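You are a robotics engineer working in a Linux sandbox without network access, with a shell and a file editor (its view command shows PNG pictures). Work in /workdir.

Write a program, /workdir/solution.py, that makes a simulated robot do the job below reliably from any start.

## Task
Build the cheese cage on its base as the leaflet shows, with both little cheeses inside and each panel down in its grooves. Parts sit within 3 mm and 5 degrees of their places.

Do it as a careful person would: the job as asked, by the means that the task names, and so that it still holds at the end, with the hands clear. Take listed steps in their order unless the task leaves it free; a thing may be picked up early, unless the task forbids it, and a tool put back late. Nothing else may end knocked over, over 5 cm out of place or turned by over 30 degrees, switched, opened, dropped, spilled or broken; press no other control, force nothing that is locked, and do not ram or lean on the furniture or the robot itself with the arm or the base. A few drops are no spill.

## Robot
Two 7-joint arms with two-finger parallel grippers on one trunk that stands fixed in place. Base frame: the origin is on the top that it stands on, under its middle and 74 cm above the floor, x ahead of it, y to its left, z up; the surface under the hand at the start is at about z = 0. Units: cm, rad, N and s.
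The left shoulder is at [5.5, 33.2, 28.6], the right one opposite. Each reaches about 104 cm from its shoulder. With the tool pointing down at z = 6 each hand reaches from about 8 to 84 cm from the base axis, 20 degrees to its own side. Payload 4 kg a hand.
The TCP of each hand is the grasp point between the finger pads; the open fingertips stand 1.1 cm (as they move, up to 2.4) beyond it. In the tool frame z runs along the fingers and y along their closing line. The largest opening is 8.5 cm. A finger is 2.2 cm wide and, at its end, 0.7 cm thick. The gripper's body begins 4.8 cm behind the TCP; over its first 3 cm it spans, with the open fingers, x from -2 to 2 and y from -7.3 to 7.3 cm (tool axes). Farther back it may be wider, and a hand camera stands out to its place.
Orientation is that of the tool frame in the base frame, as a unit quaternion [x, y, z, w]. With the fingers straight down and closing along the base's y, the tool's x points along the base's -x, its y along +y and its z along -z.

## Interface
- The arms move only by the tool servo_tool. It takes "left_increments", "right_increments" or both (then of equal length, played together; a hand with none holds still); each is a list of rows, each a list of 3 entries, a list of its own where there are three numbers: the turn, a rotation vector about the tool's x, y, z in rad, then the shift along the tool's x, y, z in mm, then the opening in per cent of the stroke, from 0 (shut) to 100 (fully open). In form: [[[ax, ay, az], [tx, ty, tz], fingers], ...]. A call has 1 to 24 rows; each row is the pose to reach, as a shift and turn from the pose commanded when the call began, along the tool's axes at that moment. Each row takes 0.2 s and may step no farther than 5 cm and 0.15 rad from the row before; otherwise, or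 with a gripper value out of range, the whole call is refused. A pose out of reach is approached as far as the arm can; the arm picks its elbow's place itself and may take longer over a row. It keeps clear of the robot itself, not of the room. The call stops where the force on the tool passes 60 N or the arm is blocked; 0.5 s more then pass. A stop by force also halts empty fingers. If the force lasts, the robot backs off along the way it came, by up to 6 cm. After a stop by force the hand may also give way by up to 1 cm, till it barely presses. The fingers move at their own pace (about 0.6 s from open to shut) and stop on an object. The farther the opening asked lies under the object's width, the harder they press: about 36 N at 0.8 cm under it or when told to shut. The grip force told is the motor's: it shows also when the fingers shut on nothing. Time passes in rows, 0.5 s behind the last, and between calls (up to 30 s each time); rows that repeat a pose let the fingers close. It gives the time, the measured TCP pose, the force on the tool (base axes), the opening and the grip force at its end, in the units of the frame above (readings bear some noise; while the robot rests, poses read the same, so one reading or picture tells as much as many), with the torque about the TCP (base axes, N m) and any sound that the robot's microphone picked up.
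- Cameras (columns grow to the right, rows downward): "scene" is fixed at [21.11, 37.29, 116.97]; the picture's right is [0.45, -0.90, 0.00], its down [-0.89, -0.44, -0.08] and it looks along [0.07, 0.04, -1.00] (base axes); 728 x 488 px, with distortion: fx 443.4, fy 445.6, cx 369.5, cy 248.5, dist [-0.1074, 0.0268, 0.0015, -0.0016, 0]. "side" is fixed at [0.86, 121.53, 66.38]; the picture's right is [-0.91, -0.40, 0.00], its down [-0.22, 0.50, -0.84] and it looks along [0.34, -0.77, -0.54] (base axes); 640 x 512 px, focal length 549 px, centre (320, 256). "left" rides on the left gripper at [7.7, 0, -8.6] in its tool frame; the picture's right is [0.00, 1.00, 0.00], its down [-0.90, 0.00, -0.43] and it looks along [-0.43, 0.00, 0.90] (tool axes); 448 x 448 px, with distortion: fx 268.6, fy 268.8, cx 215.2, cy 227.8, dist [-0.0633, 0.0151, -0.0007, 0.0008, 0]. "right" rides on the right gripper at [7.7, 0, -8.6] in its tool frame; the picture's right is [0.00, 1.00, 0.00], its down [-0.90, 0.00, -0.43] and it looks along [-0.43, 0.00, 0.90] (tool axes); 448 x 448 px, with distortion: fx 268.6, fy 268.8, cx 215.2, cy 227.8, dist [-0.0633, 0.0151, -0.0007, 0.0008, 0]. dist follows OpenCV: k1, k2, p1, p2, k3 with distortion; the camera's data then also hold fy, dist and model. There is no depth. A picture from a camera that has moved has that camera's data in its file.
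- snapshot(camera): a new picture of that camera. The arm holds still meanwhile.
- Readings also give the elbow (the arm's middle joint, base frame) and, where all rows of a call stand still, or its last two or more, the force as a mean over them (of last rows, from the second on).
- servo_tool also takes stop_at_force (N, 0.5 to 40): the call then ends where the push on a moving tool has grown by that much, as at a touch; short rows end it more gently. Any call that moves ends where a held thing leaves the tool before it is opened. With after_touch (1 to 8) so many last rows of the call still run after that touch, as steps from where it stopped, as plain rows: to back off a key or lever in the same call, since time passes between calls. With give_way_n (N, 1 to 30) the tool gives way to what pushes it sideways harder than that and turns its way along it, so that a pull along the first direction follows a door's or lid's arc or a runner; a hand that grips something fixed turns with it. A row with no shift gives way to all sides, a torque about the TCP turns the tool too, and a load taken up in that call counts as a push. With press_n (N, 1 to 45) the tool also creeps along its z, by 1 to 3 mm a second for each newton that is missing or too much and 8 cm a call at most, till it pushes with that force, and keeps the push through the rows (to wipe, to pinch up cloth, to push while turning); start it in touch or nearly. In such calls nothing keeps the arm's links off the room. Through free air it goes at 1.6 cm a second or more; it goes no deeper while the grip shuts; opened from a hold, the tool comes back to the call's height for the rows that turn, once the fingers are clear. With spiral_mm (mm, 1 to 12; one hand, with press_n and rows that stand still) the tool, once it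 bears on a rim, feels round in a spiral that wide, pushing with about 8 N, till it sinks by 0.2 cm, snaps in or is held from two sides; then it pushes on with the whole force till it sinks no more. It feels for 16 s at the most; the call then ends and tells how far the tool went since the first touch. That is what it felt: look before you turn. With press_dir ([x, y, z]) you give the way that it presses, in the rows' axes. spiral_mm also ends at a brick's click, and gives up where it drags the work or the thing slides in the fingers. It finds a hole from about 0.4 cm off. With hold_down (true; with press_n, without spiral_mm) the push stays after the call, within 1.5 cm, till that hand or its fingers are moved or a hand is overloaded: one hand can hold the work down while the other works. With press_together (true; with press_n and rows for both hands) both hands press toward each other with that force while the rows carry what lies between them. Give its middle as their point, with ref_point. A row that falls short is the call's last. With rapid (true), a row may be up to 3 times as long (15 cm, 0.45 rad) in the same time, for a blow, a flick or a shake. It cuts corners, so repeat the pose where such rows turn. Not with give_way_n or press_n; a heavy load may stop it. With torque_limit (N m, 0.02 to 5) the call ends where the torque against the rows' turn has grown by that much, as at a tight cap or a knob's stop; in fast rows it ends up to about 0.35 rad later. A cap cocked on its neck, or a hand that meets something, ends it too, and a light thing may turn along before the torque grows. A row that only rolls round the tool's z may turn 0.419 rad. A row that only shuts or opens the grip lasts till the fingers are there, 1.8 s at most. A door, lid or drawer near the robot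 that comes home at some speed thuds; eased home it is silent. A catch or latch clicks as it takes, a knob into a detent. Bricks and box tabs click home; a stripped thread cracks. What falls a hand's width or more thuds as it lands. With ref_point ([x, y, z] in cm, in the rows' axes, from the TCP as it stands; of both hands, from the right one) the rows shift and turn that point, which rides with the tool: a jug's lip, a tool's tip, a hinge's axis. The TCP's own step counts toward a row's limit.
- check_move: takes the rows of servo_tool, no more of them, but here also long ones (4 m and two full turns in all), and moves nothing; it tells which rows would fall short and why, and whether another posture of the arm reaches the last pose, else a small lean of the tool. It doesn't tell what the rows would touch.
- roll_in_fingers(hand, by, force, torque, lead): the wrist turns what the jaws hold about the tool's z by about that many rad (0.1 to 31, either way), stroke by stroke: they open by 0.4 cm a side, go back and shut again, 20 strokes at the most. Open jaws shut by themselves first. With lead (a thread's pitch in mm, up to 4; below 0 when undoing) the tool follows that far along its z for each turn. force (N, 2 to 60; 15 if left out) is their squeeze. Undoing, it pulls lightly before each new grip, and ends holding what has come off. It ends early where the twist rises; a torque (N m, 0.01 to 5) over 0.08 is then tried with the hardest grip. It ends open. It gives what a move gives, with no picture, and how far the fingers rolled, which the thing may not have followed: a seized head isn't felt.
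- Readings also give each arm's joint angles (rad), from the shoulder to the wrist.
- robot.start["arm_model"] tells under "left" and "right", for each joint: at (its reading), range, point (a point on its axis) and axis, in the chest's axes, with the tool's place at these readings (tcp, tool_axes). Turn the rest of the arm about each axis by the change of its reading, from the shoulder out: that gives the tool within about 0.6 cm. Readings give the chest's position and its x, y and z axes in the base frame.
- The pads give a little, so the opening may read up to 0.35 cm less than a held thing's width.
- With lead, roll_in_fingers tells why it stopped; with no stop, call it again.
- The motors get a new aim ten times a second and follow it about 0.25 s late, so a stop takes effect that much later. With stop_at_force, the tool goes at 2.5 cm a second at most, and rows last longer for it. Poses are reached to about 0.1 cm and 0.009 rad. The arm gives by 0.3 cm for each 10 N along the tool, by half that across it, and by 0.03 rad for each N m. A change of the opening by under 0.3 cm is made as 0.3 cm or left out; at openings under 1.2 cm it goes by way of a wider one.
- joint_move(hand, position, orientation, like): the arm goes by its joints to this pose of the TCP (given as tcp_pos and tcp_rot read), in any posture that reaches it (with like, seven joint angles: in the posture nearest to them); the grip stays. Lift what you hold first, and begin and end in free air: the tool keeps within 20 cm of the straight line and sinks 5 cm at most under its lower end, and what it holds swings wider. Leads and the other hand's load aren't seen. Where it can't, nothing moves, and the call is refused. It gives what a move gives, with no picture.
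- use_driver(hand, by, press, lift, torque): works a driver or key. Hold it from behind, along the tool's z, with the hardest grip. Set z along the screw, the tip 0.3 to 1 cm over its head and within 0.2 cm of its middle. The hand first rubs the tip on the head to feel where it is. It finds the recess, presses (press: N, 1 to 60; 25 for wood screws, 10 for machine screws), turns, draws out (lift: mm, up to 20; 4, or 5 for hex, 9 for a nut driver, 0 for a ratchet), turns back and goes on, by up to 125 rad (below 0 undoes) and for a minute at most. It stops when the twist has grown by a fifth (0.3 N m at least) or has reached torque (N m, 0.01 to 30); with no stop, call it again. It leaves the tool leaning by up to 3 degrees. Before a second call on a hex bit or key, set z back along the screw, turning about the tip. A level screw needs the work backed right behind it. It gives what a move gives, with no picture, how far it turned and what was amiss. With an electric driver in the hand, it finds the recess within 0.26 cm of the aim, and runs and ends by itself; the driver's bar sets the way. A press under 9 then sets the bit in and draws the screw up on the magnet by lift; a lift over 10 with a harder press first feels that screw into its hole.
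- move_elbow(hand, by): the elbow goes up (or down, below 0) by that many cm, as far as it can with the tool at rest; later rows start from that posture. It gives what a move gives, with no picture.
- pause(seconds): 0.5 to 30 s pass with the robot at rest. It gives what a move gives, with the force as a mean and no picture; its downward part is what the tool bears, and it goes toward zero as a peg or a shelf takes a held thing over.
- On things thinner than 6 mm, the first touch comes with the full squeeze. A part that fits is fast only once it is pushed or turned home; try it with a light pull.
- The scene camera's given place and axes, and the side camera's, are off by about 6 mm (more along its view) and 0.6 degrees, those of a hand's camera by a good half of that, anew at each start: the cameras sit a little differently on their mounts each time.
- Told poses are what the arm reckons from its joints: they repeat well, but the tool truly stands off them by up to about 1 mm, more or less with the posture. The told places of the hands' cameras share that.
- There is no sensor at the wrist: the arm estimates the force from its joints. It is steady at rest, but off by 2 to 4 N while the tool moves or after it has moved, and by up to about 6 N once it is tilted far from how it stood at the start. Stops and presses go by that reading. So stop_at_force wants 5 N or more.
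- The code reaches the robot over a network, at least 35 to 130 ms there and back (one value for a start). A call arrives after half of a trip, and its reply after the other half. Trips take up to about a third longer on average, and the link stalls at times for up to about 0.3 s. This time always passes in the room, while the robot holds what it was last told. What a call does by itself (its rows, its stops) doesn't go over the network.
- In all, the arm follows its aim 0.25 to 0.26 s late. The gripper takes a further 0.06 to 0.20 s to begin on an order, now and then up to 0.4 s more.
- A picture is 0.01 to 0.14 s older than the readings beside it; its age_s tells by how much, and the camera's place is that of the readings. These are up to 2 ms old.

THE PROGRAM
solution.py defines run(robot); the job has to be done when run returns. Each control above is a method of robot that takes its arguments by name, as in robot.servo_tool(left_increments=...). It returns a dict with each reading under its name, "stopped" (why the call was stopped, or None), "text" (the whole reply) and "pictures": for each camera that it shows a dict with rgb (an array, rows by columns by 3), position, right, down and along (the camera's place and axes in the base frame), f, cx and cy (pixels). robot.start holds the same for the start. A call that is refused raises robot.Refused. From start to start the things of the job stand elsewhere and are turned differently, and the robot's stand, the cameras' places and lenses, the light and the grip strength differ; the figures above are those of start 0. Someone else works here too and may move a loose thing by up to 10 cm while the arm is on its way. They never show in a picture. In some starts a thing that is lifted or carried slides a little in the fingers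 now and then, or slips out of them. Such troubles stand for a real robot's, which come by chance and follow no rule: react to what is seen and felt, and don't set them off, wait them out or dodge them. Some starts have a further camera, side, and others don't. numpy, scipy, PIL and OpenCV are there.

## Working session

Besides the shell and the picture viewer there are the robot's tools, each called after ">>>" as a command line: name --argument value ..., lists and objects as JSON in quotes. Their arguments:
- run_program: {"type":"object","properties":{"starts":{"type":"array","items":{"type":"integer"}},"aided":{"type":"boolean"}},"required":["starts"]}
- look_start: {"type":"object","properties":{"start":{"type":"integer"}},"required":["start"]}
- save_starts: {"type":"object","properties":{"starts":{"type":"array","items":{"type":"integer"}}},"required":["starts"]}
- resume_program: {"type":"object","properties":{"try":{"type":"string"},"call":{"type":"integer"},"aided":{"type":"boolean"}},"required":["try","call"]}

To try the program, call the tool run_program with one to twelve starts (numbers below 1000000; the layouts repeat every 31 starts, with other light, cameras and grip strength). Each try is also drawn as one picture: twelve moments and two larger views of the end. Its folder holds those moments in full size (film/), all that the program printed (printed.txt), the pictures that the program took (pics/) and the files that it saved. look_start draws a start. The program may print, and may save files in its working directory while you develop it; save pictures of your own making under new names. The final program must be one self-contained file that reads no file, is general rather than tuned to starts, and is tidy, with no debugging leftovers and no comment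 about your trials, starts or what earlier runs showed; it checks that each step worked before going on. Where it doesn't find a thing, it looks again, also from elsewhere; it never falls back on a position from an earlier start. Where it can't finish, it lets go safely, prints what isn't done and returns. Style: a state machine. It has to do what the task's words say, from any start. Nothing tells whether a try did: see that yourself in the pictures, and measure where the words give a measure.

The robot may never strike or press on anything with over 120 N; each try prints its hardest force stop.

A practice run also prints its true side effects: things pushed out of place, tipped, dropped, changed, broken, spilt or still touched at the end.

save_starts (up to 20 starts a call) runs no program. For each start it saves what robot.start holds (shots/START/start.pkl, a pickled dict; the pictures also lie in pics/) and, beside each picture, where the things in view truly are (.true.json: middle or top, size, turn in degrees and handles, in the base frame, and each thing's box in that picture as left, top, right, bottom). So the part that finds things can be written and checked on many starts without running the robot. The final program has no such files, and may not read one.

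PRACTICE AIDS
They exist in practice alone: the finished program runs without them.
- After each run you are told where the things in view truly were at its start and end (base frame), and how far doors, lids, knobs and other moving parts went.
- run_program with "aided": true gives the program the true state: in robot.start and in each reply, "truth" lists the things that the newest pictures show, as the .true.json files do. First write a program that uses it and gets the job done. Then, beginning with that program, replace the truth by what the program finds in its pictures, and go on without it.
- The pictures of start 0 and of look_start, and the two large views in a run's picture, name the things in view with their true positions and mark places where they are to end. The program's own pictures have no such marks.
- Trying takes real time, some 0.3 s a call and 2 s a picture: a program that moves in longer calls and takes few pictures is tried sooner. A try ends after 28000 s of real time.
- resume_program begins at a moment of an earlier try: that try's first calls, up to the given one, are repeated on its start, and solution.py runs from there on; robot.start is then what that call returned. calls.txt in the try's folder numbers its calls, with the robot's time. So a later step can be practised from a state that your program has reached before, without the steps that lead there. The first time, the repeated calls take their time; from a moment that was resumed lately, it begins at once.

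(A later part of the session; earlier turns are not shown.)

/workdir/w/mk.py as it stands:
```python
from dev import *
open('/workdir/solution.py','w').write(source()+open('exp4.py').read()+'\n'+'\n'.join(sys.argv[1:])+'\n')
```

```bash
cd /workdir/w; cat exp4.py; cat lg.sh; cat sweep.py; cat ed.py; cat src/30_arm.py; cat ../runs/052_start337/calls.txt | sed -n 30,140p | cut -c1-110 | awk 'NR%4==0'
```

```text
# ---- dev only: keep all views, compare with the truth in aided runs
import pickle, time, io, os, re, sys, builtins
KEEP, STATES, BIG, OUT = [], {}, [], []
NAMES = {'cheese cage base': BASE, 'grooved post': POST, 'draining block': BLOCK, 'little cheese': CHEESE, 'long gauze panel': LONG_PANEL, 'short gauze panel': SHORT_PANEL, 'cage roof': ROOF, 'post holder': POST_HOLDER, 'panel holder': PANEL_HOLDER}
CONST = {**{('shape', n): s for n, s in NAMES.items()}, **{('kind', k.name): k for k in KINDS}}
class Pick(pickle.Pickler):
    def persistent_id(self, o):
        if isinstance(o, type) and o.__name__ in globals() and globals()[o.__name__] is o and o.__module__ == Job.__module__: return ('class', o.__name__)
        if isinstance(o, Spy): return ('robot', 0)
        if isinstance(o, (Shape, Kind)):
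            for k, v in CONST.items():
                if v is o: return k
        if isinstance(o, np.ndarray) and o.nbytes > 100000:
            if not any(b is o for b in BIG): BIG.append(o)
            return ('big', [b is o for b in BIG].index(True))
def unpick(data, big, spy):
    class U(pickle.Unpickler):
        def persistent_load(self, k): return globals()[k[1]] if k[0] == 'class' else spy if k[0] == 'robot' else big[k[1]] if k[0] == 'big' else CONST[tuple(k)]
    return U(io.BytesIO(data)).load()
class Spy:
    def __init__(self, robot):
        self.r = robot; self.start = robot.start; self.Refused = robot.Refused; self.job = None; self.n = 0; self.said = set(); self.state = ''; self.carries = 0
    def drop(self, k, share):
        share, tilt = share if isinstance(share, tuple) else (share, 0)
        h = self.job.hand; q = h.angles + share * (np.array(k['like']) - h.angles); g = h.chain.forward(q)[2]
        a = 2.4 * self.n; g[:3, :3] = screw(np.r_[0, 0, 0, tilt * math.cos(a), tilt * math.sin(a), 0])[:3, :3] @ g[:3, :3]
        self.r.joint_move(hand=h.side, position=listed(g[:3, 3]), orientation=listed(Rotation.from_matrix(g[:3, :3]).as_quat()), like=listed(q))
        for f in (min(100, 100 * (h.width + .6) / 8.5), 0): r = self.r.servo_tool(**{h.side + '_increments': [[[0, 0, 0], [0, 0, 0], f]] * 4})
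        self.n += 3; r['stopped'] = 'the held thing left the tool (injected)'
        return r
    def fumble(self, k, rows):
        h = self.job.hand; key = h.side + '_increments'; self.r.servo_tool(**{key: k[key][:rows]})
        for f in (min(100, 100 * (h.width + .4) / 8.5), 0): r = self.r.servo_tool(**{key: [[[0, 0, 0], [0, 0, 0], f]] * 4})
        self.n += 3; r['stopped'] = 'the held thing left the tool (injected)'
        return r
    def __getattr__(self, name):
        def call(**k):
            self.n += 1; self.k = self.__dict__.get('k', 0) + 1 if self.state == 'lift' else 0
            if name == 'servo_tool' and self.k == 2 and isinstance(DROP.get(self.carries), int): self.n -= 1; r = self.fumble(k, DROP.pop(self.carries))
            elif name == 'joint_move' and self.state == 'carry' and self.carries in DROP: self.n -= 1; r = self.drop(k, DROP.pop(self.carries))
            else:
                try: r = getattr(self.r, name)(**k)
                except self.Refused as e:
                    self.n -= 1; print('  refused', name, str(e)[:60]); raise
            if r.get('stopped') and 'as much as was asked' not in r['stopped']: print('   !! call', self.n, name, r['stopped'][:70])
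            for line in r['text'].split('\n'):
                if 'sound' in line.lower() or 'thud' in line.lower(): print('   !! call', self.n, line[:150])
            if name == 'snapshot':
                job = self.job
                KEEP.append(dict(n=self.n, state=self.state, cam=k['camera'], pic=r['pictures'][k['camera']], truth=r.get('truth'), poses=[h.pose for h in job.room.hands], angles=[h.angles for h in job.room.hands],
                                 width=[h.width for h in job.room.hands], mounts=[(h.mount.local, h.mount.table_hue) for h in job.room.hands], things=[(t.name, [n for n in NAMES if NAMES[n] is t.shape][0], t.pose, t.carrier in job.room.hands) for t in job.things]))
                for t in r.get('truth') or []:
                    mine = [o for o in job.things if o.shape is NAMES.get(t['name'])]
                    if mine:
                        o = min(mine, key=lambda o: length(o.middle - t['centre'])); e = np.array(t['centre']) - o.middle
                        key = (t['name'], tuple(t['centre']))
                        if (length(e) > 1.5 or (o.carrier in job.room.hands and length(e) > 0.4)) and key not in self.said:
                            self.said.add(key); print('   ?? call', self.n, t['name'], t['centre'], t['yaw'], t['tilt'], 'err', e, 'HELD' if o.carrier in job.room.hands else '')
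            return r
        return call
_log = log
_read = Hand.read
def read(self, reply):
    _read(self, reply); self.force = np.array(reply[self.side + '_contact_force'])
Hand.read = read
def log(*a):
    if a[0].startswith('['):
        a = a + ('call %d' % SPY.n,); SPY.state = a[0][1:-1]; SPY.carries += SPY.state == 'lift'
        if not SPY.job.views and 'survey' not in vars(SPY.job):
            f = io.BytesIO(); Pick(f).dump(SPY.job); STATES.setdefault(SPY.n, (SPY.state, f.getvalue()))
    _log(*a)
def run(robot):
    global SPY, DROP
    SPY = spy = Spy(robot); t = time.process_time(); start = int(re.findall(r'start(\d+)', os.getcwd())[-1]) if 'start' in os.getcwd() else -1
    DROP = dict(globals().get('DROPS', {}).get(start, {}))
    if 'RESUME' in globals():
        d = pickle.load(open('/workdir/runs/%s/out.pkl' % RESUME[0], 'rb')); name, data = d['states'][RESUME[1]]
        job = unpick(data, d['big'], spy); spy.n = RESUME[1]; spy.start = d['start']; KEEP.extend(s for s in d['shots'][:15]); del d
        for k, v in vars(Job(spy)).items(): vars(job).setdefault(k, v)
        def survey():
            del job.survey; return getattr(job, name)
        job.survey = survey
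    else: job = Job(spy)
    spy.job = job
    try:
        if 'HOOK' in globals(): exec(HOOK)
        job.run()
    except Exception:
        import traceback; OUT.append('CRASH ' + ' / '.join(l.strip() for l in traceback.format_exc().split('\n')[-5:] if '^' not in l)); OUT.append('  ' + traceback.format_exc())
    finally:
        pickle.dump(dict(start=dict(spy.start), shots=KEEP, states=STATES, big=BIG), open('out.pkl', 'wb'))
        text = '\n'.join(OUT); open('log.txt', 'w').write(text)
        _print('placed', len(job.filled), 'misses', sum(l.startswith('[back_off]') for l in OUT), 'cpu %.0f' % (time.process_time() - t), '|', ' | '.join(l.strip()[:100] for l in OUT if not l.startswith(('[', '  ')) or l.startswith('   ') and not (l.startswith('   ??') and 'HELD' in l))[:500])
_print = builtins.print
def print(*a): OUT.append(' '.join(str(x) for x in a))
#!/bin/bash
# lg.sh RUN FROM_CALL TO_CALL
awk -v a=${2:-0} -v b=${3:-9999} '/^\[/{c=$NF} c>=a && c<=b && !/options/ {sub(/^ +/," "); sub(/ call /," "); printf "%s%s", (substr($0,1,1)=="[" && $0 !~ /^\[(release|verify|lift|grasp|insert)/) ? "\n" : " ", substr($0,1,150)} END{print ""}' /workdir/runs/$1/log.txt
"""offline: shift a loose part by up to 10 cm and see which kind of plan there is"""
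from dev import *
import time, collections
C=module(); C.log=lambda *a:None
which=sys.argv[1]; N=int(sys.argv[2]); half=int(sys.argv[3])
runs={}
for p in sorted(glob.glob('/workdir/runs/*/out.pkl')):
    r=p.split('/')[-2]
    if r[:3] in ('025','026','027','029','030','034','035','039','040','042'): runs[int(r.split('start')[1])%31]=r
kind=next(k for k in C.KINDS if k.name==which)
rng=np.random.default_rng(1); tot=collections.Counter()
for lay,r in sorted(runs.items()):
    if lay%2!=half: continue
    d=shots(r); ns=[n for n,(name,_) in sorted(d['states'].items()) if name=='choose']; del d
    if not ns: continue
    try: name,job,d=state_at(C,r,ns[0])
    except Exception as e: print(lay,r,'ERR',e); continue
    del d
    parts=[t for t in job.things if t.shape is kind.shape and t.carrier is None]
    out=[]; t0=time.time()
    for i in range(N):
        part=parts[i%len(parts)]; was=part.local
        for _ in range(200):
            a=rng.uniform(0,2*math.pi); s=rng.uniform(4,10)*np.array([math.cos(a),math.sin(a),0])
            pts=C.move(C.shift(s)@was,part.shape.points[::2]); pts=pts[pts[:,2]>0.3]
            g=min(t.distance(pts).min() for t in job.things if t is not part)
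            mid=C.move(C.shift(s)@was,part.shape.middle)
            if g>0.5 and min(C.length(pts[:,:2]-f[:2]).min() for f in job.room.feet())>6 and job.room.clutter.gaps(np.insert(pts,3,0,axis=-1)).min()>-0.3 and job.room.unseen.gaps(np.insert(pts,3,0,axis=-1)).min()>-1 and min(t.distance(mid[None])[0] for t in job.things if t is not part)>0: break
        else: continue
        part.local=C.shift(s)@was
        how=''; at=part.middle[:2].round(1)
        for _ in range(4):
            best=min((p.cost for p in job.plans(kind,[part],[part])),default=None)
            if best is not None: how+='ok' if best<10 else 'dear'; break
            if job.detour(kind,part): how+='detour'; break
            p=job.rescue(kind,part)
            if not p: how+='NONE'; break
            how+='drag+'; part.local=C.screw(np.r_[rng.normal(0,.3,2),0,0,0,0])@p.seat@C.turn(C.Z,rng.normal(0,.12))
        tot[how]+=1
        if how!='ok': out.append(f'{how}{at}')
        part.local=was
    print(lay,r,'%.0fs'%(time.time()-t0),*out,flush=True)
print(tot)
def sub(f,a,b):
    f=[p for p in __import__('glob').glob('/workdir/w/src/'+f+'*')][0]
    s=open(f).read(); assert s.count(a)==1,(f,s.count(a),a); open(f,'w').write(s.replace(a,b))
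def cut(f,start,end,new):
    """replace from start up to (not including) end"""
    f=[p for p in __import__('glob').glob('/workdir/w/src/'+f+'*')][0]
    s=open(f).read(); assert s.count(start)==1,(f,s.count(start),start); i=s.index(start); j=s.index(end,i+1) if end else len(s); open(f,'w').write(s[:i]+new+s[j:])

# ----------------------------------------------------------------------------- the arms

OPEN = 8.5
POINT_DOWN = turn(Y, math.pi)
TWISTS = np.array([0, 0.45, -0.45, 0.9, -0.9, 1.4, -1.4])


def tip_reach(width):
    """How far the fingertips stand beyond the TCP; they swing on links of 5.7 cm."""
    return 2.4 - 5.7 + math.sqrt(5.7 ** 2 - (width / 2 - 0.55) ** 2)


@functools.lru_cache
def hand_shape(width):
    """What the gripper hides from its own camera."""
    h, tip = width / 2, tip_reach(width)
    solids = [Solid(*box(2.1, 3.8, -9, -5.9))]
    for side in (1, -1):
        def slab(half_x, *plan):
            return Solid([(x, side * y, z) for x in (half_x, -half_x) for y, z in plan])
        solids.append(slab(1.1, (h + 0.1, tip - 0.1), (h + 0.7, tip - 0.1), (h + 1.1, tip - 1.2),
                           (h + 1.5, tip - 4.4), (h + 0.1, tip - 4.4)))
        solids.append(slab(1.9, (h + 0.2, tip - 4.6), (h + 2.6, tip - 4.8), (7, -7), (7, -8.5),
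                           (0.6, -8.5), (0.6, -6.5)))
    return Shape(None, solids, outline(rectangle(1, 1, -5)))


def open_jaws_shape():
    """The edges of the pads, the links and the palm that the hand's own camera sees."""
    edges = np.array([[(1.1, 4.87, 0.79), (1.1, 4.42, 0.79)], [(1.1, 4.87, -2.6), (1.1, 4.42, -2.6)],
                      [(1.1, 4.91, -0.25), (1.1, 4.91, -2.5)], [(0.6, 4.26, 1.135), (-0.5, 4.26, 1.135)],
                      [(-1.085, 4.26, 0.6), (-1.085, 4.26, -2.4)], [(1.68, 2.84, -4.98), (1.7, 2.0, -5.96)],
                      [(1.005, 1.25, -4.795), (1.005, 0.8, -4.795)], [(1.01, 0.6, -4.85), (1.02, 0.1, -4.99)]])
    return Shape(None, [Solid(*box(1, 1, -8, -7))], np.vstack([edges, edges * (1, -1, 1)]), step=0.08)


def hand_balls(width):
    """Balls (x, y, z, radius) in the tool frame that cover the gripper and its camera."""
    h, tip = width / 2, tip_reach(width)
    balls = [(0, 0, -10.5, 4.2), (0, 0, -14.5, 4.6), (8, 0, -10.3, 3.2), (6, 0, -14, 3.6)]
    for side in (1, -1):
        balls += [(x, side * (h + 0.35), tip - 0.45, 0.45) for x in (-0.7, 0, 0.7)]
        balls += [(x, side * (h + 0.75), tip - 1.7, 0.75) for x in (-0.45, 0.45)]
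        balls += [(0, side * (h + 1.2), tip - 3.4, 1.2), (0, side * (h + 1.7), tip - 5.3, 1.8),
                  (0, side * 5.2, -6.8, 2.1), (0, side * 1.9, -7.4, 2.7)]
    return np.array(balls)


def rod_balls(start, end, radius, count):
    """Balls along a rod (or along each of an array of rods)."""
    along = np.linspace(0, 1, count)[:, None]
    middles = np.asarray(start, float)[..., None, :] * (1 - along) + np.asarray(end, float)[..., None, :] * along
    return np.concatenate([middles, np.full(middles.shape[:-1] + (1,), radius)], -1)


@functools.lru_cache
def load_balls(shape):
    """Small balls that fill a part."""
    low, high = shape.corners.min(0) + 0.25, shape.corners.max(0) - 0.25
    grid = np.array(list(itertools.product(
        *(np.linspace(a, b, max(2, math.ceil((b - a) / 2.2) + 1)) for a, b in zip(low, high)))))
    inside = np.min([solid.distance(grid) for solid in shape.solids], axis=0) < 0.4
    return np.c_[grid[inside], np.full(inside.sum(), 0.3)]


def carry_balls(pose, balls):
    middles = move(pose, balls[:, :3])
    return np.concatenate([middles, np.broadcast_to(balls[:, 3:], middles.shape[:-1] + (1,))], -1)


def ball_gap(moving, fixed):
    """The least gap between two sets of balls, for each set in an array of them."""
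    gaps = length(moving[..., :, None, :3] - fixed[..., None, :, :3])
    return (gaps - moving[..., :, None, 3] - fixed[..., None, :, 3]).min((-1, -2))


class Balls:
    """Balls that hide what lies behind them."""

    def __init__(self, balls):
        self.middles, self.radii = balls[:, :3], balls[:, 3]

    def hit(self, eye, points, grow=0.0):
        along = unit(points - eye) @ (self.middles - eye).T
        through = (length(self.middles - eye) ** 2 - along ** 2 < (self.radii + grow) ** 2) & (along > 0)
        return np.where(through, along, np.inf).min(-1) / length(points - eye)


FOOT_RADIUS = 5.9
MAST = np.vstack([rod_balls((0, 0, 2), (0, 0, 9), 5.6, 3), rod_balls((4, 0, 11), (-10, 0, 11), 3.8, 4),
                  rod_balls((0, 0, 14), (-30, 0, 85), 4.0, 14)])


class Chain:
    """One arm's kinematics. Stretched upright, its joints turn about z, y, z, y, z, y, z."""

    def __init__(self, model, chest):
        upright, points, axes = shift(chest), [], []
        for axis, point, angle in zip(np.array(model["axis"]), np.array(model["point"]), model["at"]):
            points.append(move(upright, point))
            axes.append(upright[:3, :3] @ axis)
            upright = upright @ shift(point) @ screw(np.r_[0, 0, 0, -angle * unit(axis)]) @ shift(-point)
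        self.signs = np.sign(np.sum(axes, axis=1))
        self.limits = np.array(model["range"])
        self.shoulder = np.r_[points[0][:2], points[1][2]]
        self.upper = np.array([0, points[2][1] - points[0][1], points[3][2] - points[1][2]])
        self.fore = np.array([0, points[5][1] - points[2][1], points[5][2] - points[3][2]])
        self.hand = move(upright, np.array(model["tcp"]))[2] - points[5][2]
        self.column = rod_balls(self.shoulder * (1, 1, 0), self.shoulder + 1.5 * Z, 5.2, 7)

    def forward(self, angles):
        """The elbow, the wrist and the tool's pose."""
        q = np.moveaxis(angles * self.signs, -1, 0)
        elbow = shift(self.shoulder) @ turn(Z, q[0]) @ turn(Y, q[1]) @ shift(self.upper) @ turn(Z, q[2])
        wrist = elbow @ turn(Y, q[3]) @ shift(self.fore)
        tool = wrist @ turn(Z, q[4]) @ turn(Y, q[5]) @ turn(Z, q[6] + math.pi) @ shift(self.hand * Z)
        return elbow[..., :3, 3], wrist[..., :3, 3], tool

    def solve(self, poses):
        """The elbow-up postures for the poses: one for each of TWISTS, the third joint's angle."""
        poses, q3 = poses[..., None, :, :], TWISTS
        wrist = poses[..., :3, 3] - self.hand * poses[..., :3, 2] - self.shoulder
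        (_, out, upper), (_, back, fore) = self.upper, self.fore
        slack = (wrist ** 2).sum(-1) - upper ** 2 - fore ** 2 - out ** 2 - back ** 2
        q4 = 1.5
        for _ in range(3):
            skew = 2 * out * (back * np.cos(q3) + fore * np.sin(q4) * np.sin(q3))
            q4 = np.arccos(np.clip((slack - skew) / (2 * upper * fore), -1, 1))
        ahead = fore * np.sin(q4) * np.cos(q3) - back * np.sin(q3)
        aside = fore * np.sin(q4) * np.sin(q3) + back * np.cos(q3) + out
        radial = np.sqrt(np.maximum(wrist[..., 0] ** 2 + wrist[..., 1] ** 2 - aside ** 2, 0))
        q1 = np.arctan2(wrist[..., 1], wrist[..., 0]) - np.arctan2(aside, radial)
        q2 = np.arctan2(radial, wrist[..., 2]) - np.arctan2(ahead, upper + fore * np.cos(q4))
        forearm = turn(Z, q1) @ turn(Y, q2) @ turn(Z, q3) @ turn(Y, q4)
        rest = np.swapaxes(forearm, -1, -2)[..., :3, :3] @ (poses @ turn(Z, math.pi))[..., :3, :3]
        q5 = np.arctan2(rest[..., 1, 2], rest[..., 0, 2])
        q5 = np.where(np.abs(q5) > 2.2, q5 - np.sign(q5) * math.pi, q5)
        rest = turn(Z, -q5)[..., :3, :3] @ rest
        q6, q7 = np.arctan2(rest[..., 0, 2], rest[..., 2, 2]), np.arctan2(rest[..., 1, 0], rest[..., 1, 1])
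        angles = wrap(np.stack(np.broadcast_arrays(q1, q2, q3, q4, q5, q6, q7), -1)) * self.signs
        return np.where((radial > 5)[..., None], angles, np.inf * np.ones(7)).clip(-9, 9)

    def strain(self, angles):
        """How unfit postures are: 0 when easy, inf at a joint's limit or at full stretch."""
        room = np.minimum(angles - self.limits[:, 0], self.limits[:, 1] - angles)
        room[..., 3] = np.minimum(room[..., 3], angles[..., 3] - 0.3)
        cost = (np.maximum(0.3 - room, 0) ** 2).sum(-1) * 25 + 0.3 * angles[..., 2] ** 2
        cost += 0.3 * np.maximum(np.abs(angles[..., 4]) - 1.0, 0) + np.maximum(-angles[..., 1] - 0.25, 0) * 3
        return np.where(room.min(-1) > 0.06, cost, np.inf)

    def balls(self, angles):
        """Balls that cover the upper arm, the forearm and the wrist, and the tool's pose."""
        elbow, wrist, tool = self.forward(angles)
        flange = tool[..., :3, 3] - 18.5 * tool[..., :3, 2]
        upper = rod_balls(0.7 * self.shoulder + 0.3 * elbow, elbow, 5.8, 6)
        return upper, rod_balls(elbow, wrist, 5.4, 6)[..., 1:, :], rod_balls(wrist, flange, 4.9, 3), tool

33 70.5 s snapshot
37 96.1 s joint_move
41 100.3 s snapshot
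45 104.5 s snapshot
49 110.1 s snapshot
53 118.3 s joint_move
57 128.0 s joint_move
61 133.0 s joint_move
65 139.5 s joint_move
69 148.9 s joint_move
73 164.9 s joint_move
77 169.8 s servo_tool
81 174.7 s servo_tool
85 179.7 s joint_move
89 183.5 s servo_tool
93 189.0 s servo_tool
97 196.1 s joint_move
101 200.8 s servo_tool
105 207.6 s servo_tool
109 215.1 s joint_move
113 222.5 s joint_move
117 233.6 s joint_move
121 237.8 s servo_tool
125 243.2 s servo_tool
129 250.4 s joint_move
133 254.9 s snapshot
137 262.8 s servo_tool
```

```bash
cd /workdir/w; python3 mk.py 'PATIENCE=2'; tail -3 ../solution.py
```

```text
def print(*a): OUT.append(' '.join(str(x) for x in a))

PATIENCE=2
```

>>> run_program --starts '[337]' --aided true

```text
start 337: the program ran to its end; ended at 510 s after 269 calls; force stops 0; side effects: none; picture: runs/053_start337/film.png
truly, at the start (base frame, cm): cheese cage base middle [25.7, 30.6, 1.6], turned -19.0 degrees; grooved post middle [15.1, 64.2, 6.6], turned -67.0 degrees; grooved post middle [17.5, 58.7, 6.6], turned -67.0 degrees; grooved post middle [19.8, 53.2, 6.6], turned -67.0 degrees; grooved post middle [22.1, 47.6, 6.6], turned -67.0 degrees; draining block middle [38.2, 54.0, 0.9], turned -76.0 degrees; little cheese middle [11.9, -9.0, 1.1], turned 113.0 degrees; little cheese middle [33.2, -16.7, 1.9], turned 0.0 degrees; long gauze panel middle [24.4, 2.0, 5.6], turned -4.0 degrees; long gauze panel middle [24.7, 6.4, 5.6], turned -4.0 degrees; short gauze panel middle [25.0, 10.8, 5.6], turned -4.0 degrees; short gauze panel middle [25.3, 15.2, 5.6], turned -4.0 degrees; cage roof middle [61.9, 57.9, 2.7], turned -14.0 degrees; panel holder middle [24.8, 8.6, 1.1], turned -4.0 degrees; leaflet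 middle [59.6, 16.0, 13.3], turned -76.0 degrees; small beech board middle [32.1, -12.9, 0.4], turned -100.0 degrees
truly, at the end (base frame, cm): cheese cage base middle [25.7, 30.6, 1.6], turned -19.0 degrees; grooved post middle [15.1, 64.2, 6.6], turned -67.0 degrees; grooved post middle [17.5, 58.7, 6.6], turned -67.0 degrees; grooved post middle [19.8, 53.2, 6.6], turned -67.0 degrees; grooved post middle [22.1, 47.6, 6.6], turned -67.0 degrees; draining block middle [25.7, 30.7, 3.5], turned 161.0 degrees; little cheese middle [11.9, -9.0, 1.1], turned 113.0 degrees; little cheese middle [28.3, 29.7, 4.9], turned 56.0 degrees; long gauze panel middle [24.4, 2.0, 5.6], turned -4.0 degrees; long gauze panel middle [24.7, 6.4, 5.6], turned -4.0 degrees; short gauze panel middle [25.0, 10.8, 5.6], turned -4.0 degrees; short gauze panel middle [25.3, 15.2, 5.6], turned -4.0 degrees; cage roof middle [61.9, 57.9, 2.7], turned -14.0 degrees
placed 2 misses 0 cpu 59 | ?? call 38 little cheese [11.9, -9.0, 1.1] 113.0 0 err [-21.08   8.11   0.05] | choose: there is no way to put a cheese in place | choose: there is no way to put a cheese in place | choose: there is no way to put a cheese in place | Not in place: cheese, post, post, post, post, long panel, long panel, short panel, short panel, roof
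```

```bash
cd /workdir/w; cp final_v7.py ../solution.py; head -40 ../runs/053_start337/log.txt | cut -c1-160; ./lg.sh 053_start337 120 300 | cut -c1-420; cat src/50_finding.py
```

```text
[survey]  call 0
  seat left 0.99
  seat right 0.98
  find roof 0.63+0.56 False
  find draining block 0.45+0.81 [38.26 54.08  0.9 ] 104 t0
  find base 0.80+0.99 [25.86 30.67  1.29] 161 t0
  find post holder 0.65+0.78 0.65+0.89 0.41+0.32 0.41+0.37 [18.65 56.02  1.19] -67 t0
  find panel holder 0.73+0.73 0.73+0.45 0.73+0.90 0.73+0.43 0.56+0.24 0.56+0.28 0.56+0.22 0.56+0.27 [24.86  8.56  1.09] -3 t0
  find cheese 0.56+0.86 0.44+0.35 0.43+0.67 [ 32.98 -17.11   1.05] 0 t0
  find cheese 0.44+0.35 0.43+0.67 False
   ?? call 38 little cheese [11.9, -9.0, 1.1] 113.0 0 err [-21.08   8.11   0.05] 
  still draining block 0.77 0.10
  still base 0.99 0.00
  still post holder 0.91 0.00
  still panel holder 0.91 0.19
  still cheese 0.84 0.02
  find roof 0.65+0.83 [61.99 58.06  2.65] 167 t0
  find cheese 0.42+0.35 0.38+0.71 False
[choose]  call 68
  plan left draining block [38.26 54.08  0.9 ] 104 t0 cost 1.28 lean 0.45  
[gauge] draining block call 69
  viewpoint 0.17
  gauged (0.99 247)
[choose] draining block call 71
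  plan left draining block [38.26 54.08  0.9 ] 104 t0 cost 0.58 lean 0.45  
[approach] draining block call 72
  sight (0.90 240)
  at [38.22 54.07  0.9 ] 104 t0 off 0.05
[grasp] draining block call 75
  sight (0.87 326)
  at [38.26 54.04  0.9 ] 104 t0 off 0.06
  shut 5.79 [-0.3  2.8  0.9] None
[lift] draining block call 80
  lifted 5.79 [-1.5  0.8 -2.6] None
  options 1.52 1.42 1.30
  held 5.79 [-0.04 -0.05  0.    0.  ] slid 0.03
[carry] draining block call 83
[align] draining block call 85
  options 1.61
  held 5.79 [-0.02 -0.06  0.    0.  ] slid 0.02

[engage] cheese 120 [insert] cheese 121  down [-0.01 -0.   -0.  ] [-1.4  0.5  0.8] True 4.48 [release] cheese 122
[gauge] cheese 125  viewpoint 0.04  gauged (0.90 582)  best (0.89 61)  seated cheese (0.89 61) 0.07
[choose] cheese 127 choose: there is no way to put a cheese in place
[recover] cheese 127
[survey] cheese 130  still base 0.94 0.04  still post holder 0.89 0.06  still panel holder 0.88 0.06  still roof 0.83 0.40  find cheese 0.45+0.33 0.39+0.71 False  still base 0.94 0.04  still post holder 0.91 0.06  still panel holder 0.90 0.28  still roof 0.83 0.15  find cheese 0.42+0.37 0.36+0.75 False
[choose] cheese 197 choose: there is no way to put a cheese in place
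[recover] cheese 197
[survey] cheese 200  still base 0.92 0.06  still post holder 0.89 0.02  still panel holder 0.90 0.10  still roof 0.82 0.37  find cheese 0.45+0.30 0.43+0.64 False  still base 0.93 0.06  still post holder 0.91 0.02  still panel holder 0.91 0.18  still roof 0.82 0.13  find cheese 0.42+0.36 0.37+0.77 False
[choose] cheese 265 choose: there is no way to put a cheese in place
[recover] cheese 265
[finish] cheese 268
[report] cheese 269 Not in place: cheese, post, post, post, post, long panel, long panel, short panel, short panel, roof.

# ----------------------------------------------------------------------------- finding things

CELL = 0.5
FIELD = np.stack(np.meshgrid(np.arange(-25, 120, CELL), np.arange(-90, 120, CELL), indexing="ij"), -1)
ON_TABLE = (0.4, 0.4, 0, 0, 0, 0.05)
TALLEST = 28.0
# Ways in which a held part may have moved, each with the handicap that it has against staying put.
SLIPS = [(0.0, np.eye(4)[None]), (0.1, shift(0, 0, 1.3) @ spread_out(z=(1.7, 0.1), turn_y=(0.3, 0.015))),
         (0.22, shift(0, 0, 0.8) @ spread_out(x=(0.9, 0.15), z=(1.6, 0.2), turn_y=(0.45, 0.025)))]
TWIRLS = [(0.05, shift(0, 0, 0.6) @ spread_out(z=(0.9, 0.3), turn_y=(0.12, 0.04), turn_z=(0.8, 0.02)))]


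def field_at(height):
    return np.dstack([FIELD, np.full(FIELD.shape[:2], height)])


def group_of(thing, things):
    """The thing with all that it carries."""
    return [thing] + [other for other in things if other.carrier is thing]


def clearance(points, things, most=5.0):
    """Each point's distance from the table and the things, as far as that is less than the most."""
    gaps = np.minimum(points[..., 2], most)
    for thing in things:
        near = length(points - thing.middle) < thing.shape.radius + most
        if near.any():
            gaps[near] = np.minimum(gaps[near], thing.distance(points[near]))
    return gaps


def locate(view, thing, things, reach, swing):
    """Refits a thing that stands on the table, with all that it carries. Returns their agreement."""
    group = group_of(thing, things)
    step = 2.5 * length(thing.middle - view.eye) / view.lens["f"]
    turns = {} if thing.shape is CHEESE else {"turn_z": (swing, step / thing.shape.radius)}
    search(view, group, things, spread_out(x=(reach, step), y=(reach, step), **turns))
    return agreement(fit([(thing, ON_TABLE)], [(view, member) for member in group], things))


def follow_up(view, thing, things, reach, swing):
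    """Like locate, but where the thing suits the picture poorly, it is also sought farther off."""
    near, pose = locate(view, thing, things, reach, swing), thing.local
    if near[0] < 0.8 and thing.shape is not CHEESE:
        search(view, group_of(thing, things), things, spread_out(x=(11, 0.4), y=(11, 0.4)))
        far = locate(view, thing, things, 0.8, 0.15)
        log("  far", near, far)
        if far[0] > max(near[0] + 0.15, 0.6) and far[1] > 0.3 * near[1]:
            return far
    thing.local = pose
    return near


def fit_best(views, thing, things, poses, spreads, favour=0.0):
    """Fits the thing from each of the poses, and keeps the one whose edges suit the views best.

    favour: by how many edge points another pose has to beat the first. Returns the agreement.
    """
    options = []
    for thing.local in poses:
        share, count = agreement(fit([(thing, spreads)], [(view, thing) for view in views], things))
        options.append(((share - 0.55) * count + favour * (not options), (share, count), thing.local))
    log("  best", *[option[1] for option in sorted(options, key=lambda o: -o[0])[:6]])
    _, result, thing.local = max(options, key=lambda option: option[0])
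    return result


def find_seat(views):
    """Corrects the seat of a hand's camera by where its views show the open jaws. Returns the agreement."""
    mount, jaws = views[0].mount, Thing("jaws", open_jaws_shape(), np.eye(4))
    blend = View({**views[0].lens, "rgb": np.mean([view.lens["rgb"] for view in views], axis=0)}, np.eye(4), mount)
    jaws.pivot = mount.local
    search(blend, [jaws], [], spread_out(x=(0.7, 0.07), y=(0.7, 0.07), z=(1.25, 0.25)))
    share, _ = agreement(fit([(jaws, (0.4, 0.4, 0.6, 0.006, 0.006, 0.006))], [(blend, jaws)], [], (5, 3, 2, 2)))
    if share > 0.6:
        mount.local = inverse(jaws.local) @ mount.local
    return share


def lie_of_cheese(views, cheese, things):
    """Fits a cheese that may lie flat, on something or leaning on it. Returns its agreement."""
    start, sights = cheese.local, []
    for view in views:
        cheese.local = start
        locate(view, cheese, things, 2.0, 0)
        sights.append(unit(cheese.middle - view.eye))
    across = np.eye(3) - np.einsum("ki,kj->kij", sights, sights)
    pull = 0.01 * np.eye(3)
    middle = np.linalg.solve(across.sum(0) + pull, np.einsum("kij,kj->i", across, [view.eye for view in views])
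                             + pull @ cheese.middle)
    cheese.pivot, options = shift(CHEESE.middle), []
    for tilt, towards in [(0, 0)] + [(0.3, angle) for angle in ALL_ROUND[::4]]:
        cheese.local = shift(middle) @ turn(Z, towards) @ turn(X, tilt) @ shift(-CHEESE.middle)
        traces = fit([(cheese, (0.3, 0.3, 0.3, 0.1, 0.1, 0))], [(view, cheese) for view in views], things, (6, 4, 3, 2))
        options.append((agreement(traces)[0] - 0.1 * tilt_of(cheese.local), cheese.local))
    share, cheese.local = max(options, key=lambda option: option[0])
    cheese.pivot = np.eye(4)
    return share


@functools.lru_cache
def as_held(shape, axis):
    """The shape to fit between pads that close along the axis.

    A cheese is squeezed a little. Of other parts, the edges that run from pad to pad count several times over.
    """
    if shape is CHEESE:
        return cheese_shape(1.011 * np.eye(3) - 0.06 * np.outer(axis, axis))
    repeats = np.where(np.abs(shape.tangents @ axis) > 0.7, 6 if shape.colour == "green" else 2, 1)
    points, tangents = np.repeat(shape.points, repeats, 0), 0.05 * np.repeat(shape.tangents, repeats, 0)
    return Shape(shape.colour, shape.solids, zip(points - tangents, points + tangents))


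def measure_held(view, part, things):
    """Refits a part in the fingers, where it may have slid down or turned about its pivot (the roof: its knob).

    It is taken to have stayed as it was, unless the picture suits another pose clearly better.
    """
    shape, start, options = part.shape, part.local, []
    play = [(part, (0.03, 0.01, 0.1, 0.002, 0.02, 0.03 if shape is ROOF else 0.002))]
    part.shape = as_held(shape, tuple(part.pivot[:3, 1].round(2)))
    for handicap, motions in SLIPS + TWIRLS * (shape is ROOF):
        part.local = start
        search(view, [part], things, motions)
        share, _ = agreement(fit(play, [(view, part)], things, (4, 3, 2)))
        options.append((share + suitability(view, [part], things, np.eye(4)[None])[0] - handicap, part.local))
        if share > 0.9:
            break
    log("  options", *[o[0] for o in options])
    _, part.local = max(options, key=lambda option: option[0])
    part.shape = shape


def best_views(views, thing, things, count):
    """The views that show the thing best."""
    points = move(thing.pose, thing.shape.points[::3])
    others = [other for other in things if other not in group_of(thing, things)]
    merits = [view.shows(points, others).mean() ** 2 * view.lens["f"] / length(view.eye - thing.middle)
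              * unit(view.eye - thing.middle)[2] for view in views]
    return [views[k] for k in np.argsort(merits)[::-1][:count] if merits[k] > 0.4 * max(merits)]


def footprint(shape):
    return Solid(*(np.c_[shape.corners[:, :2], np.full(len(shape.corners), z)] for z in (-50, 50)))


def covered(things, margin):
    """The cells of the field that lie under the things, or that near to them."""
    cells = np.zeros(FIELD.shape[:2], np.uint8)
    for thing in things:
        corners = (move(thing.pose, thing.shape.corners)[:, :2] - FIELD[0, 0]) / CELL
        cv2.fillConvexPoly(cells, cv2.convexHull(corners[:, ::-1].round().astype(np.int32)), 1)
    return distance_transform_edt(1 - cells) * CELL <= margin


class Chart:
    """The table from above, as the hands' views and the fixed camera's overviews show it together."""

    def __init__(self, views, overviews):
        self.near_views, self.views = views, views + overviews
        self.votes = sum(pick(view.bare, view.project(field_at(0))) for view in self.views)
        self.stood_on = 1 - np.max([pick(view.like("table") * view.clear, view.project(field_at(1)))
                                    for view in self.views], axis=0)
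        self.table = self.table_top()

    def colour(self, colour, height):
        """How much the views show the colour at that height, for each cell of the field."""
        points = field_at(height)
        total, weights = 0.0, 0.01
        for view in self.views:
            pixels = view.project(points)
            weight = pick(view.clear * (1 - 0.7 * view.clipped), pixels) * unit(view.eye - points)[..., 2] ** 4
            total, weights = total + weight * pick(view.like(colour), pixels), weights + weight
        return (total / weights).astype(np.float32)

    def table_top(self):
        """The cells within the table's outline."""
        bare = np.uint8((self.colour("table", 0) > 0.6) & (self.votes > 1.5))
        bare = cv2.morphologyEx(bare, cv2.MORPH_OPEN, np.ones((5, 5)))
        outlines = cv2.findContours(bare, cv2.RETR_EXTERNAL, cv2.CHAIN_APPROX_SIMPLE)[0]
        large = [points for points in outlines if cv2.contourArea(points) * CELL ** 2 > 150]
        if not large:
            return bare >= 0
        corners = cv2.boxPoints(cv2.minAreaRect(np.vstack(large)))
        return cv2.fillConvexPoly(0 * bare, corners.round().astype(np.int32), 1) > 0

    def candidates(self, shape, free, count=3):
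        """The likeliest poses for the shape among the free cells, with their scores."""
        picture = 0.7 * self.colour(shape.colour, 1.5) + 0.3 * self.stood_on
        if shape is PANEL_HOLDER:
            picture = 0.3 * self.colour(shape.colour, 1.5) + 0.7 * self.stood_on
        picture, plan = picture * free, footprint(shape)
        steps = np.arange(-14, 14.1, CELL)
        spots = np.stack(np.meshgrid(steps, steps, [0.0], indexing="ij"), -1)[:, :, 0]
        yaws = np.arange(1 if shape is CHEESE else 36) * math.pi / 36
        scores = []
        for yaw in yaws:
            distance = plan.distance(move(turn(Z, -yaw), spots))
            inside, ring = distance < -0.2, (distance > 0.3) & (distance < 2)
            scores.append(cv2.filter2D(picture, -1, inside / inside.sum() - ring / ring.sum()))
        scores, yaws = np.max(scores, axis=0), yaws[np.argmax(scores, axis=0)]
        if shape is PANEL_HOLDER:
            scores += np.minimum(8 * cv2.blur(self.colour("green", 7) * free, (24, 24)), 0.4) - 0.4
        for _ in range(count):
            cell = np.unravel_index(scores.argmax(), scores.shape)
            yield scores[cell], standing(*FIELD[cell], yaws[cell])
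            scores[length(FIELD - FIELD[cell]) < max(4, 0.7 * shape.radius)] = -1

    def match(self, thing, pose, things):
        """How well the thing's edges suit the views near that pose; it is left where the best view has it."""
        shares, thing.local = [0.0], pose
        for view in best_views(self.near_views, thing, things, 3)[::-1]:
            thing.local = pose
            shares.append(locate(view, thing, things, 1.4, 0.08)[0])
        return sum(shares) / max(len(shares) - 1, 1)

    def find(self, group, things):
        """Puts the first of the group where the views show it, if they do. The things are those known."""
        thing, options, last = group[0], [], group[0].local
        if thing.shape not in FINDING_ORDER[:6]:
            return False
        turns = QUARTERS if thing.shape is PANEL_HOLDER else HALVES if group[1:] else [0]
        for score, pose in self.candidates(thing.shape, self.table & ~covered(things, 0.3)):
            if score > max([0.25] + [option[1] - 0.25 for option in options]):
                options += [(score + self.match(thing, pose @ turn(Z, angle), things + group), score, thing.local)
                            for angle in turns]
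        total, _, thing.local = max(options + [(1.2, 0, last)], key=lambda option: option[0])
        log("  find", thing.name, " ".join("%.2f+%.2f" % (b, a - b) for a, b, _ in options), total > 1.2 and where(thing))
        return total > 1.2

    def heights(self, cells):
        """How high something may stand on each of the cells, as far as bare table shows past it."""
        unknown = np.uint8((self.votes < 0.5) & cells)
        unknown = cv2.morphologyEx(unknown, cv2.MORPH_OPEN, np.ones((3, 3)))
        solid = cv2.morphologyEx(unknown, cv2.MORPH_CLOSE, np.ones((7, 7))) > 0
        heights = np.zeros(solid.shape)
        for height in np.arange(2, TALLEST + 1, 2):
            heights[solid] = height
            points = field_at(height)[solid]
            solid[solid] = np.all([pick(view.bare, view.project(points)) < 0.5 for view in self.views], axis=0)
        tall = cv2.dilate(heights * (heights > 22), cv2.getStructuringElement(cv2.MORPH_ELLIPSE, (21, 21)))
        return np.maximum(heights, tall * (heights > 0))


class Clues:
    """Where the views show a fallen part's colour and edges although nothing else accounts for them.

    earlier: views from before the fall; what is unchanged since then can't be the part.
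    Poses that are called centred are those of the part's middle.
    """

    def __init__(self, views, part, things, earlier=()):
        self.views, self.part, self.things = views, part, [thing for thing in things if thing is not part]
        self.random = np.random.default_rng(int(1000 * length(part.middle)))
        shape = part.shape
        some = np.linspace(0, len(shape.points) - 1, 70).astype(int)
        self.points, self.tangents = shape.points[some] - shape.middle, shape.tangents[some]
        core = np.maximum(shape.size / 2 - 0.45, 0)
        self.probes = np.clip(self.points, -core, core)
        self.sights, body = unit(self.random.normal(size=(400, 3))), Thing("body", shape, shift(-shape.middle))
        self.exposed = np.array([body.hit(25 * sight, self.points, -0.02) > 0.9995 for sight in self.sights])
        self.depths = [view.depths(self.things) for view in views]
        self.tints = [self.tint(view, earlier) for view in views]
        self.lines = [None if earlier else self.strange_edges(view) for view in views]

    def tint(self, view, earlier):
        """How much each pixel's colour speaks for the part."""
        colour = self.part.shape.colour
        alike = view.depths([thing for thing in self.things if thing.shape.colour == colour], 0.3) < FAR
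        before = view.match(earlier)
        novelty = np.where(alike, 0.35, 1) if before is None else view.change_since(before) * np.where(alike, 0.6, 1)
        return np.float32(view.clear * (view.like(colour) * novelty - 0.35))

    def strange_edges(self, view):
        """A map for each direction, of the edges in the view that are not those of the known things."""
        directions, known = view.edge_directions(), np.zeros((DIRECTIONS, *view.size[::-1]), np.uint8)
        for thing in self.things:
            trace = Trace(view, thing, self.things, spacing=1)
            known[(direction_of(trace.across), *trace.pixels().round().astype(int).T[::-1])] = 1
        known = maximum_filter(known, (3, 7, 7), mode="wrap")
        lines = np.array([directions == k for k in range(DIRECTIONS)]) & (known == 0)
        return maximum_filter(lines, (3, 1, 1), mode="wrap").reshape(-1, view.size[0])

    def judge(self, blur):
        """A function that tells how well the part suits the views, and rests on something, in centred poses."""
        maps = []
        for view, tint, lines in zip(self.views, self.tints, self.lines):
            sigma = blur * view.lens["f"] / length(view.eye - self.part.middle)
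            if lines is not None:
                lines = np.minimum(2.5 * sigma * cv2.GaussianBlur(np.float32(lines), (0, 0), sigma), 1) - 0.3
            maps.append((cv2.GaussianBlur(tint, (0, 0), sigma), lines))

        def merit(centred):
            probes, points = move(centred, self.probes), move(centred, self.points)
            gaps = clearance(probes, self.things)
            total = -3 * np.maximum(-gaps, 0).mean(-1) - 0.15 * np.maximum(gaps.min(-1) - 0.7, 0)
            for view, depths, (tint, lines) in zip(self.views, self.depths, maps):
                sights = np.einsum("...i,...ij", unit(view.eye - centred[..., :3, 3]), centred[..., :3, :3])
                pixels = view.project(probes)
                shown = pick(depths, pixels) > length(probes - view.eye) - 0.7
                breadth = np.sqrt(np.abs(sights) @ unit(1 / self.part.shape.size))
                total += breadth * (shown * pick(tint, pixels)).mean(-1)
                if lines is not None:
                    pixels = view.project(points).clip(0, view.size - 1)
                    along = view.project(move(centred, self.points + 0.2 * self.tangents)) - pixels
                    shown &= self.exposed[(sights @ self.sights.T).argmax(-1)] & (pick(view.clear, pixels) > 0.5)
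                    pixels[..., 1] += view.size[1] * direction_of(along[..., ::-1] * (1, -1))
                    total += 2 * (shown * pick(lines, pixels)).mean(-1)
            return total

        return merit

    def guesses(self, reach, count, allowed):
        """Centred poses, half of them resting ones, that touch spots with the part's colour."""
        spots = self.random.uniform((-reach, -reach, 0.3), (reach, reach, 14), (20 * count, 3))
        spots += self.part.middle * (1, 1, 0)
        spots = spots[allowed(spots)]
        votes = sum(pick(cv2.GaussianBlur(tint, (0, 0), 2), view.project(spots))
                    * (pick(depths, view.project(spots)) > length(spots - view.eye))
                    for view, tint, depths in zip(self.views, self.tints, self.depths))
        spots = spots[np.argsort(votes)[-count // (20 if reach > 10 else 2):]]
        tilts = Rotation.from_rotvec(self.random.normal(size=(count, 3)) * self.random.choice([0, 0.4], (count, 1)))
        poses = shift(self.random.choice(spots, count)) @ turn(Z, self.random.uniform(0, 2 * math.pi, count))
        poses[:, :3, :3] = poses[:, :3, :3] @ tilts.as_matrix()
        return poses @ self.random.choice(SQUARE_TURNS, count) @ shift(-self.random.choice(self.probes, count))

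    def refine(self, centred, spread, blur):
        """Varies each pose by about that much, keeping what suits better. Gives them sorted, with merits."""
        merit, size = self.judge(blur), (len(centred), 16, 6)
        levers = np.sqrt(self.part.shape.radius ** 2 - self.part.shape.size ** 2 / 4)
        for _ in range(8):
            steps = spread * self.random.normal(size=size) * self.random.random(size)
            steps[:, 0] = 0
            varied = centred[:, None] @ shift(steps[..., :3])
            twists = Rotation.from_rotvec((steps[..., 3:] / levers).reshape(-1, 3))
            varied[..., :3, :3] = varied[..., :3, :3] @ twists.as_matrix().reshape(-1, 16, 3, 3)
            merits = merit(varied)
            centred = varied[np.arange(len(centred)), merits.argmax(1)]
        order = np.argsort(-merits.max(1))
        return centred[order], merits.max(1)[order]

    def hunt(self, reach, allowed=lambda points: points[:, 2] < TALLEST):
        """The likeliest centred poses within that reach of where the part was last known, and their merits."""
        centred, merit = self.guesses(reach, 20000, allowed), self.judge(0.7)
        merits = np.concatenate([merit(some) for some in np.array_split(centred, 10)])
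        centred, _ = self.refine(centred[np.argsort(-merits)[:120]], 1.6, 0.6)
        return self.refine(centred[np.argsort(~allowed(centred[:, :3, 3]), kind="stable")[:60]], 0.9, 0.35)


def lie_of_part(views, part, things, likely):
    """Fits a part that may lie anyhow, though rather in one of the likely poses. Tells whether it was found."""
    shape, last = part.shape, part.local
    part.pivot = shift(shape.middle)
    alike = SQUARE_TURNS[np.abs(np.abs(SQUARE_TURNS[:, :3, :3]) @ shape.size - shape.size).max(1) < 0.6]

    def option(centred, bonus):
        poses = (np.array(centred)[:, None] @ alike @ inverse(part.pivot)).reshape(-1, 4, 4)
        share, count = fit_best(views, part, things, poses, (0.3, 0.3, 0.3, 0.08, 0.08, 0.08), favour=3)
        local, part.local = part.local, last
        return (share + bonus) * (count > 30), local

    options = [option(likely @ part.pivot, 0.12)] if likely else []
    if not options or options[0][0] < 0.97:
        clues = Clues(views, part, things)
        centred, _ = clues.hunt(7)
        centred, _ = clues.refine((centred[:8, None] @ alike).reshape(-1, 4, 4), 0.6, 0.2)
        options.append(option(clues.refine(centred[:24], 0.3, 0.12)[0][:3], 0))
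    log("  near hunt", *[option[0] for option in options])
    merit, part.local = max(options + [(0.66, last)], key=lambda option: option[0])
    part.pivot = inverse(part.local) @ shift(part.middle)
    return merit > 0.66


class Relief:
    """Heights over the field, as an obstacle."""

    def __init__(self, heights):
        heights, levels = np.float32(heights[::2, ::2]), range(int(TALLEST) + 12)
        self.depths = np.empty(heights.shape + (len(levels),), np.float32)
        asides = [cv2.distanceTransform(np.uint8(heights <= z), cv2.DIST_L2, 5).clip(0, 99) for z in levels]
        for z in levels:
            outside = np.min([np.hypot(asides[below], z - below) for below in range(z + 1)], axis=0)
            inside = cv2.distanceTransform(np.uint8(heights > z), cv2.DIST_L2, 5)
            self.depths[..., z] = outside - np.minimum(inside, np.maximum(heights - z, 0))

    def gaps(self, balls):
        cells = np.moveaxis(balls[..., :3] - (*FIELD[0, 0], 0), -1, 0)
        return map_coordinates(self.depths, cells, order=1, mode="nearest") - balls[..., 3]


FINDING_ORDER = [ROOF, BLOCK, BASE, POST_HOLDER, PANEL_HOLDER, CHEESE, POST, LONG_PANEL, SHORT_PANEL]


def kit():
    """The things to be found, in groups whose first carries the rest."""
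    posts, panels = Thing("post holder", POST_HOLDER), Thing("panel holder", PANEL_HOLDER)
    slots = zip((-6.6, -2.2, 2.2, 6.6), (LONG_PANEL, LONG_PANEL, SHORT_PANEL, SHORT_PANEL))
    return [[Thing("roof", ROOF)], [Thing("draining block", BLOCK)], [Thing("base", BASE)],
            [posts] + [Thing("post", POST, shift(x, 0, 2.4), posts) for x in (-9, -3, 3, 9)],
            [panels] + [Thing("panel", shape, shift(0, y, 0.65), panels) for y, shape in slots],
            [Thing("cheese", CHEESE)], [Thing("cheese", CHEESE)]]
```

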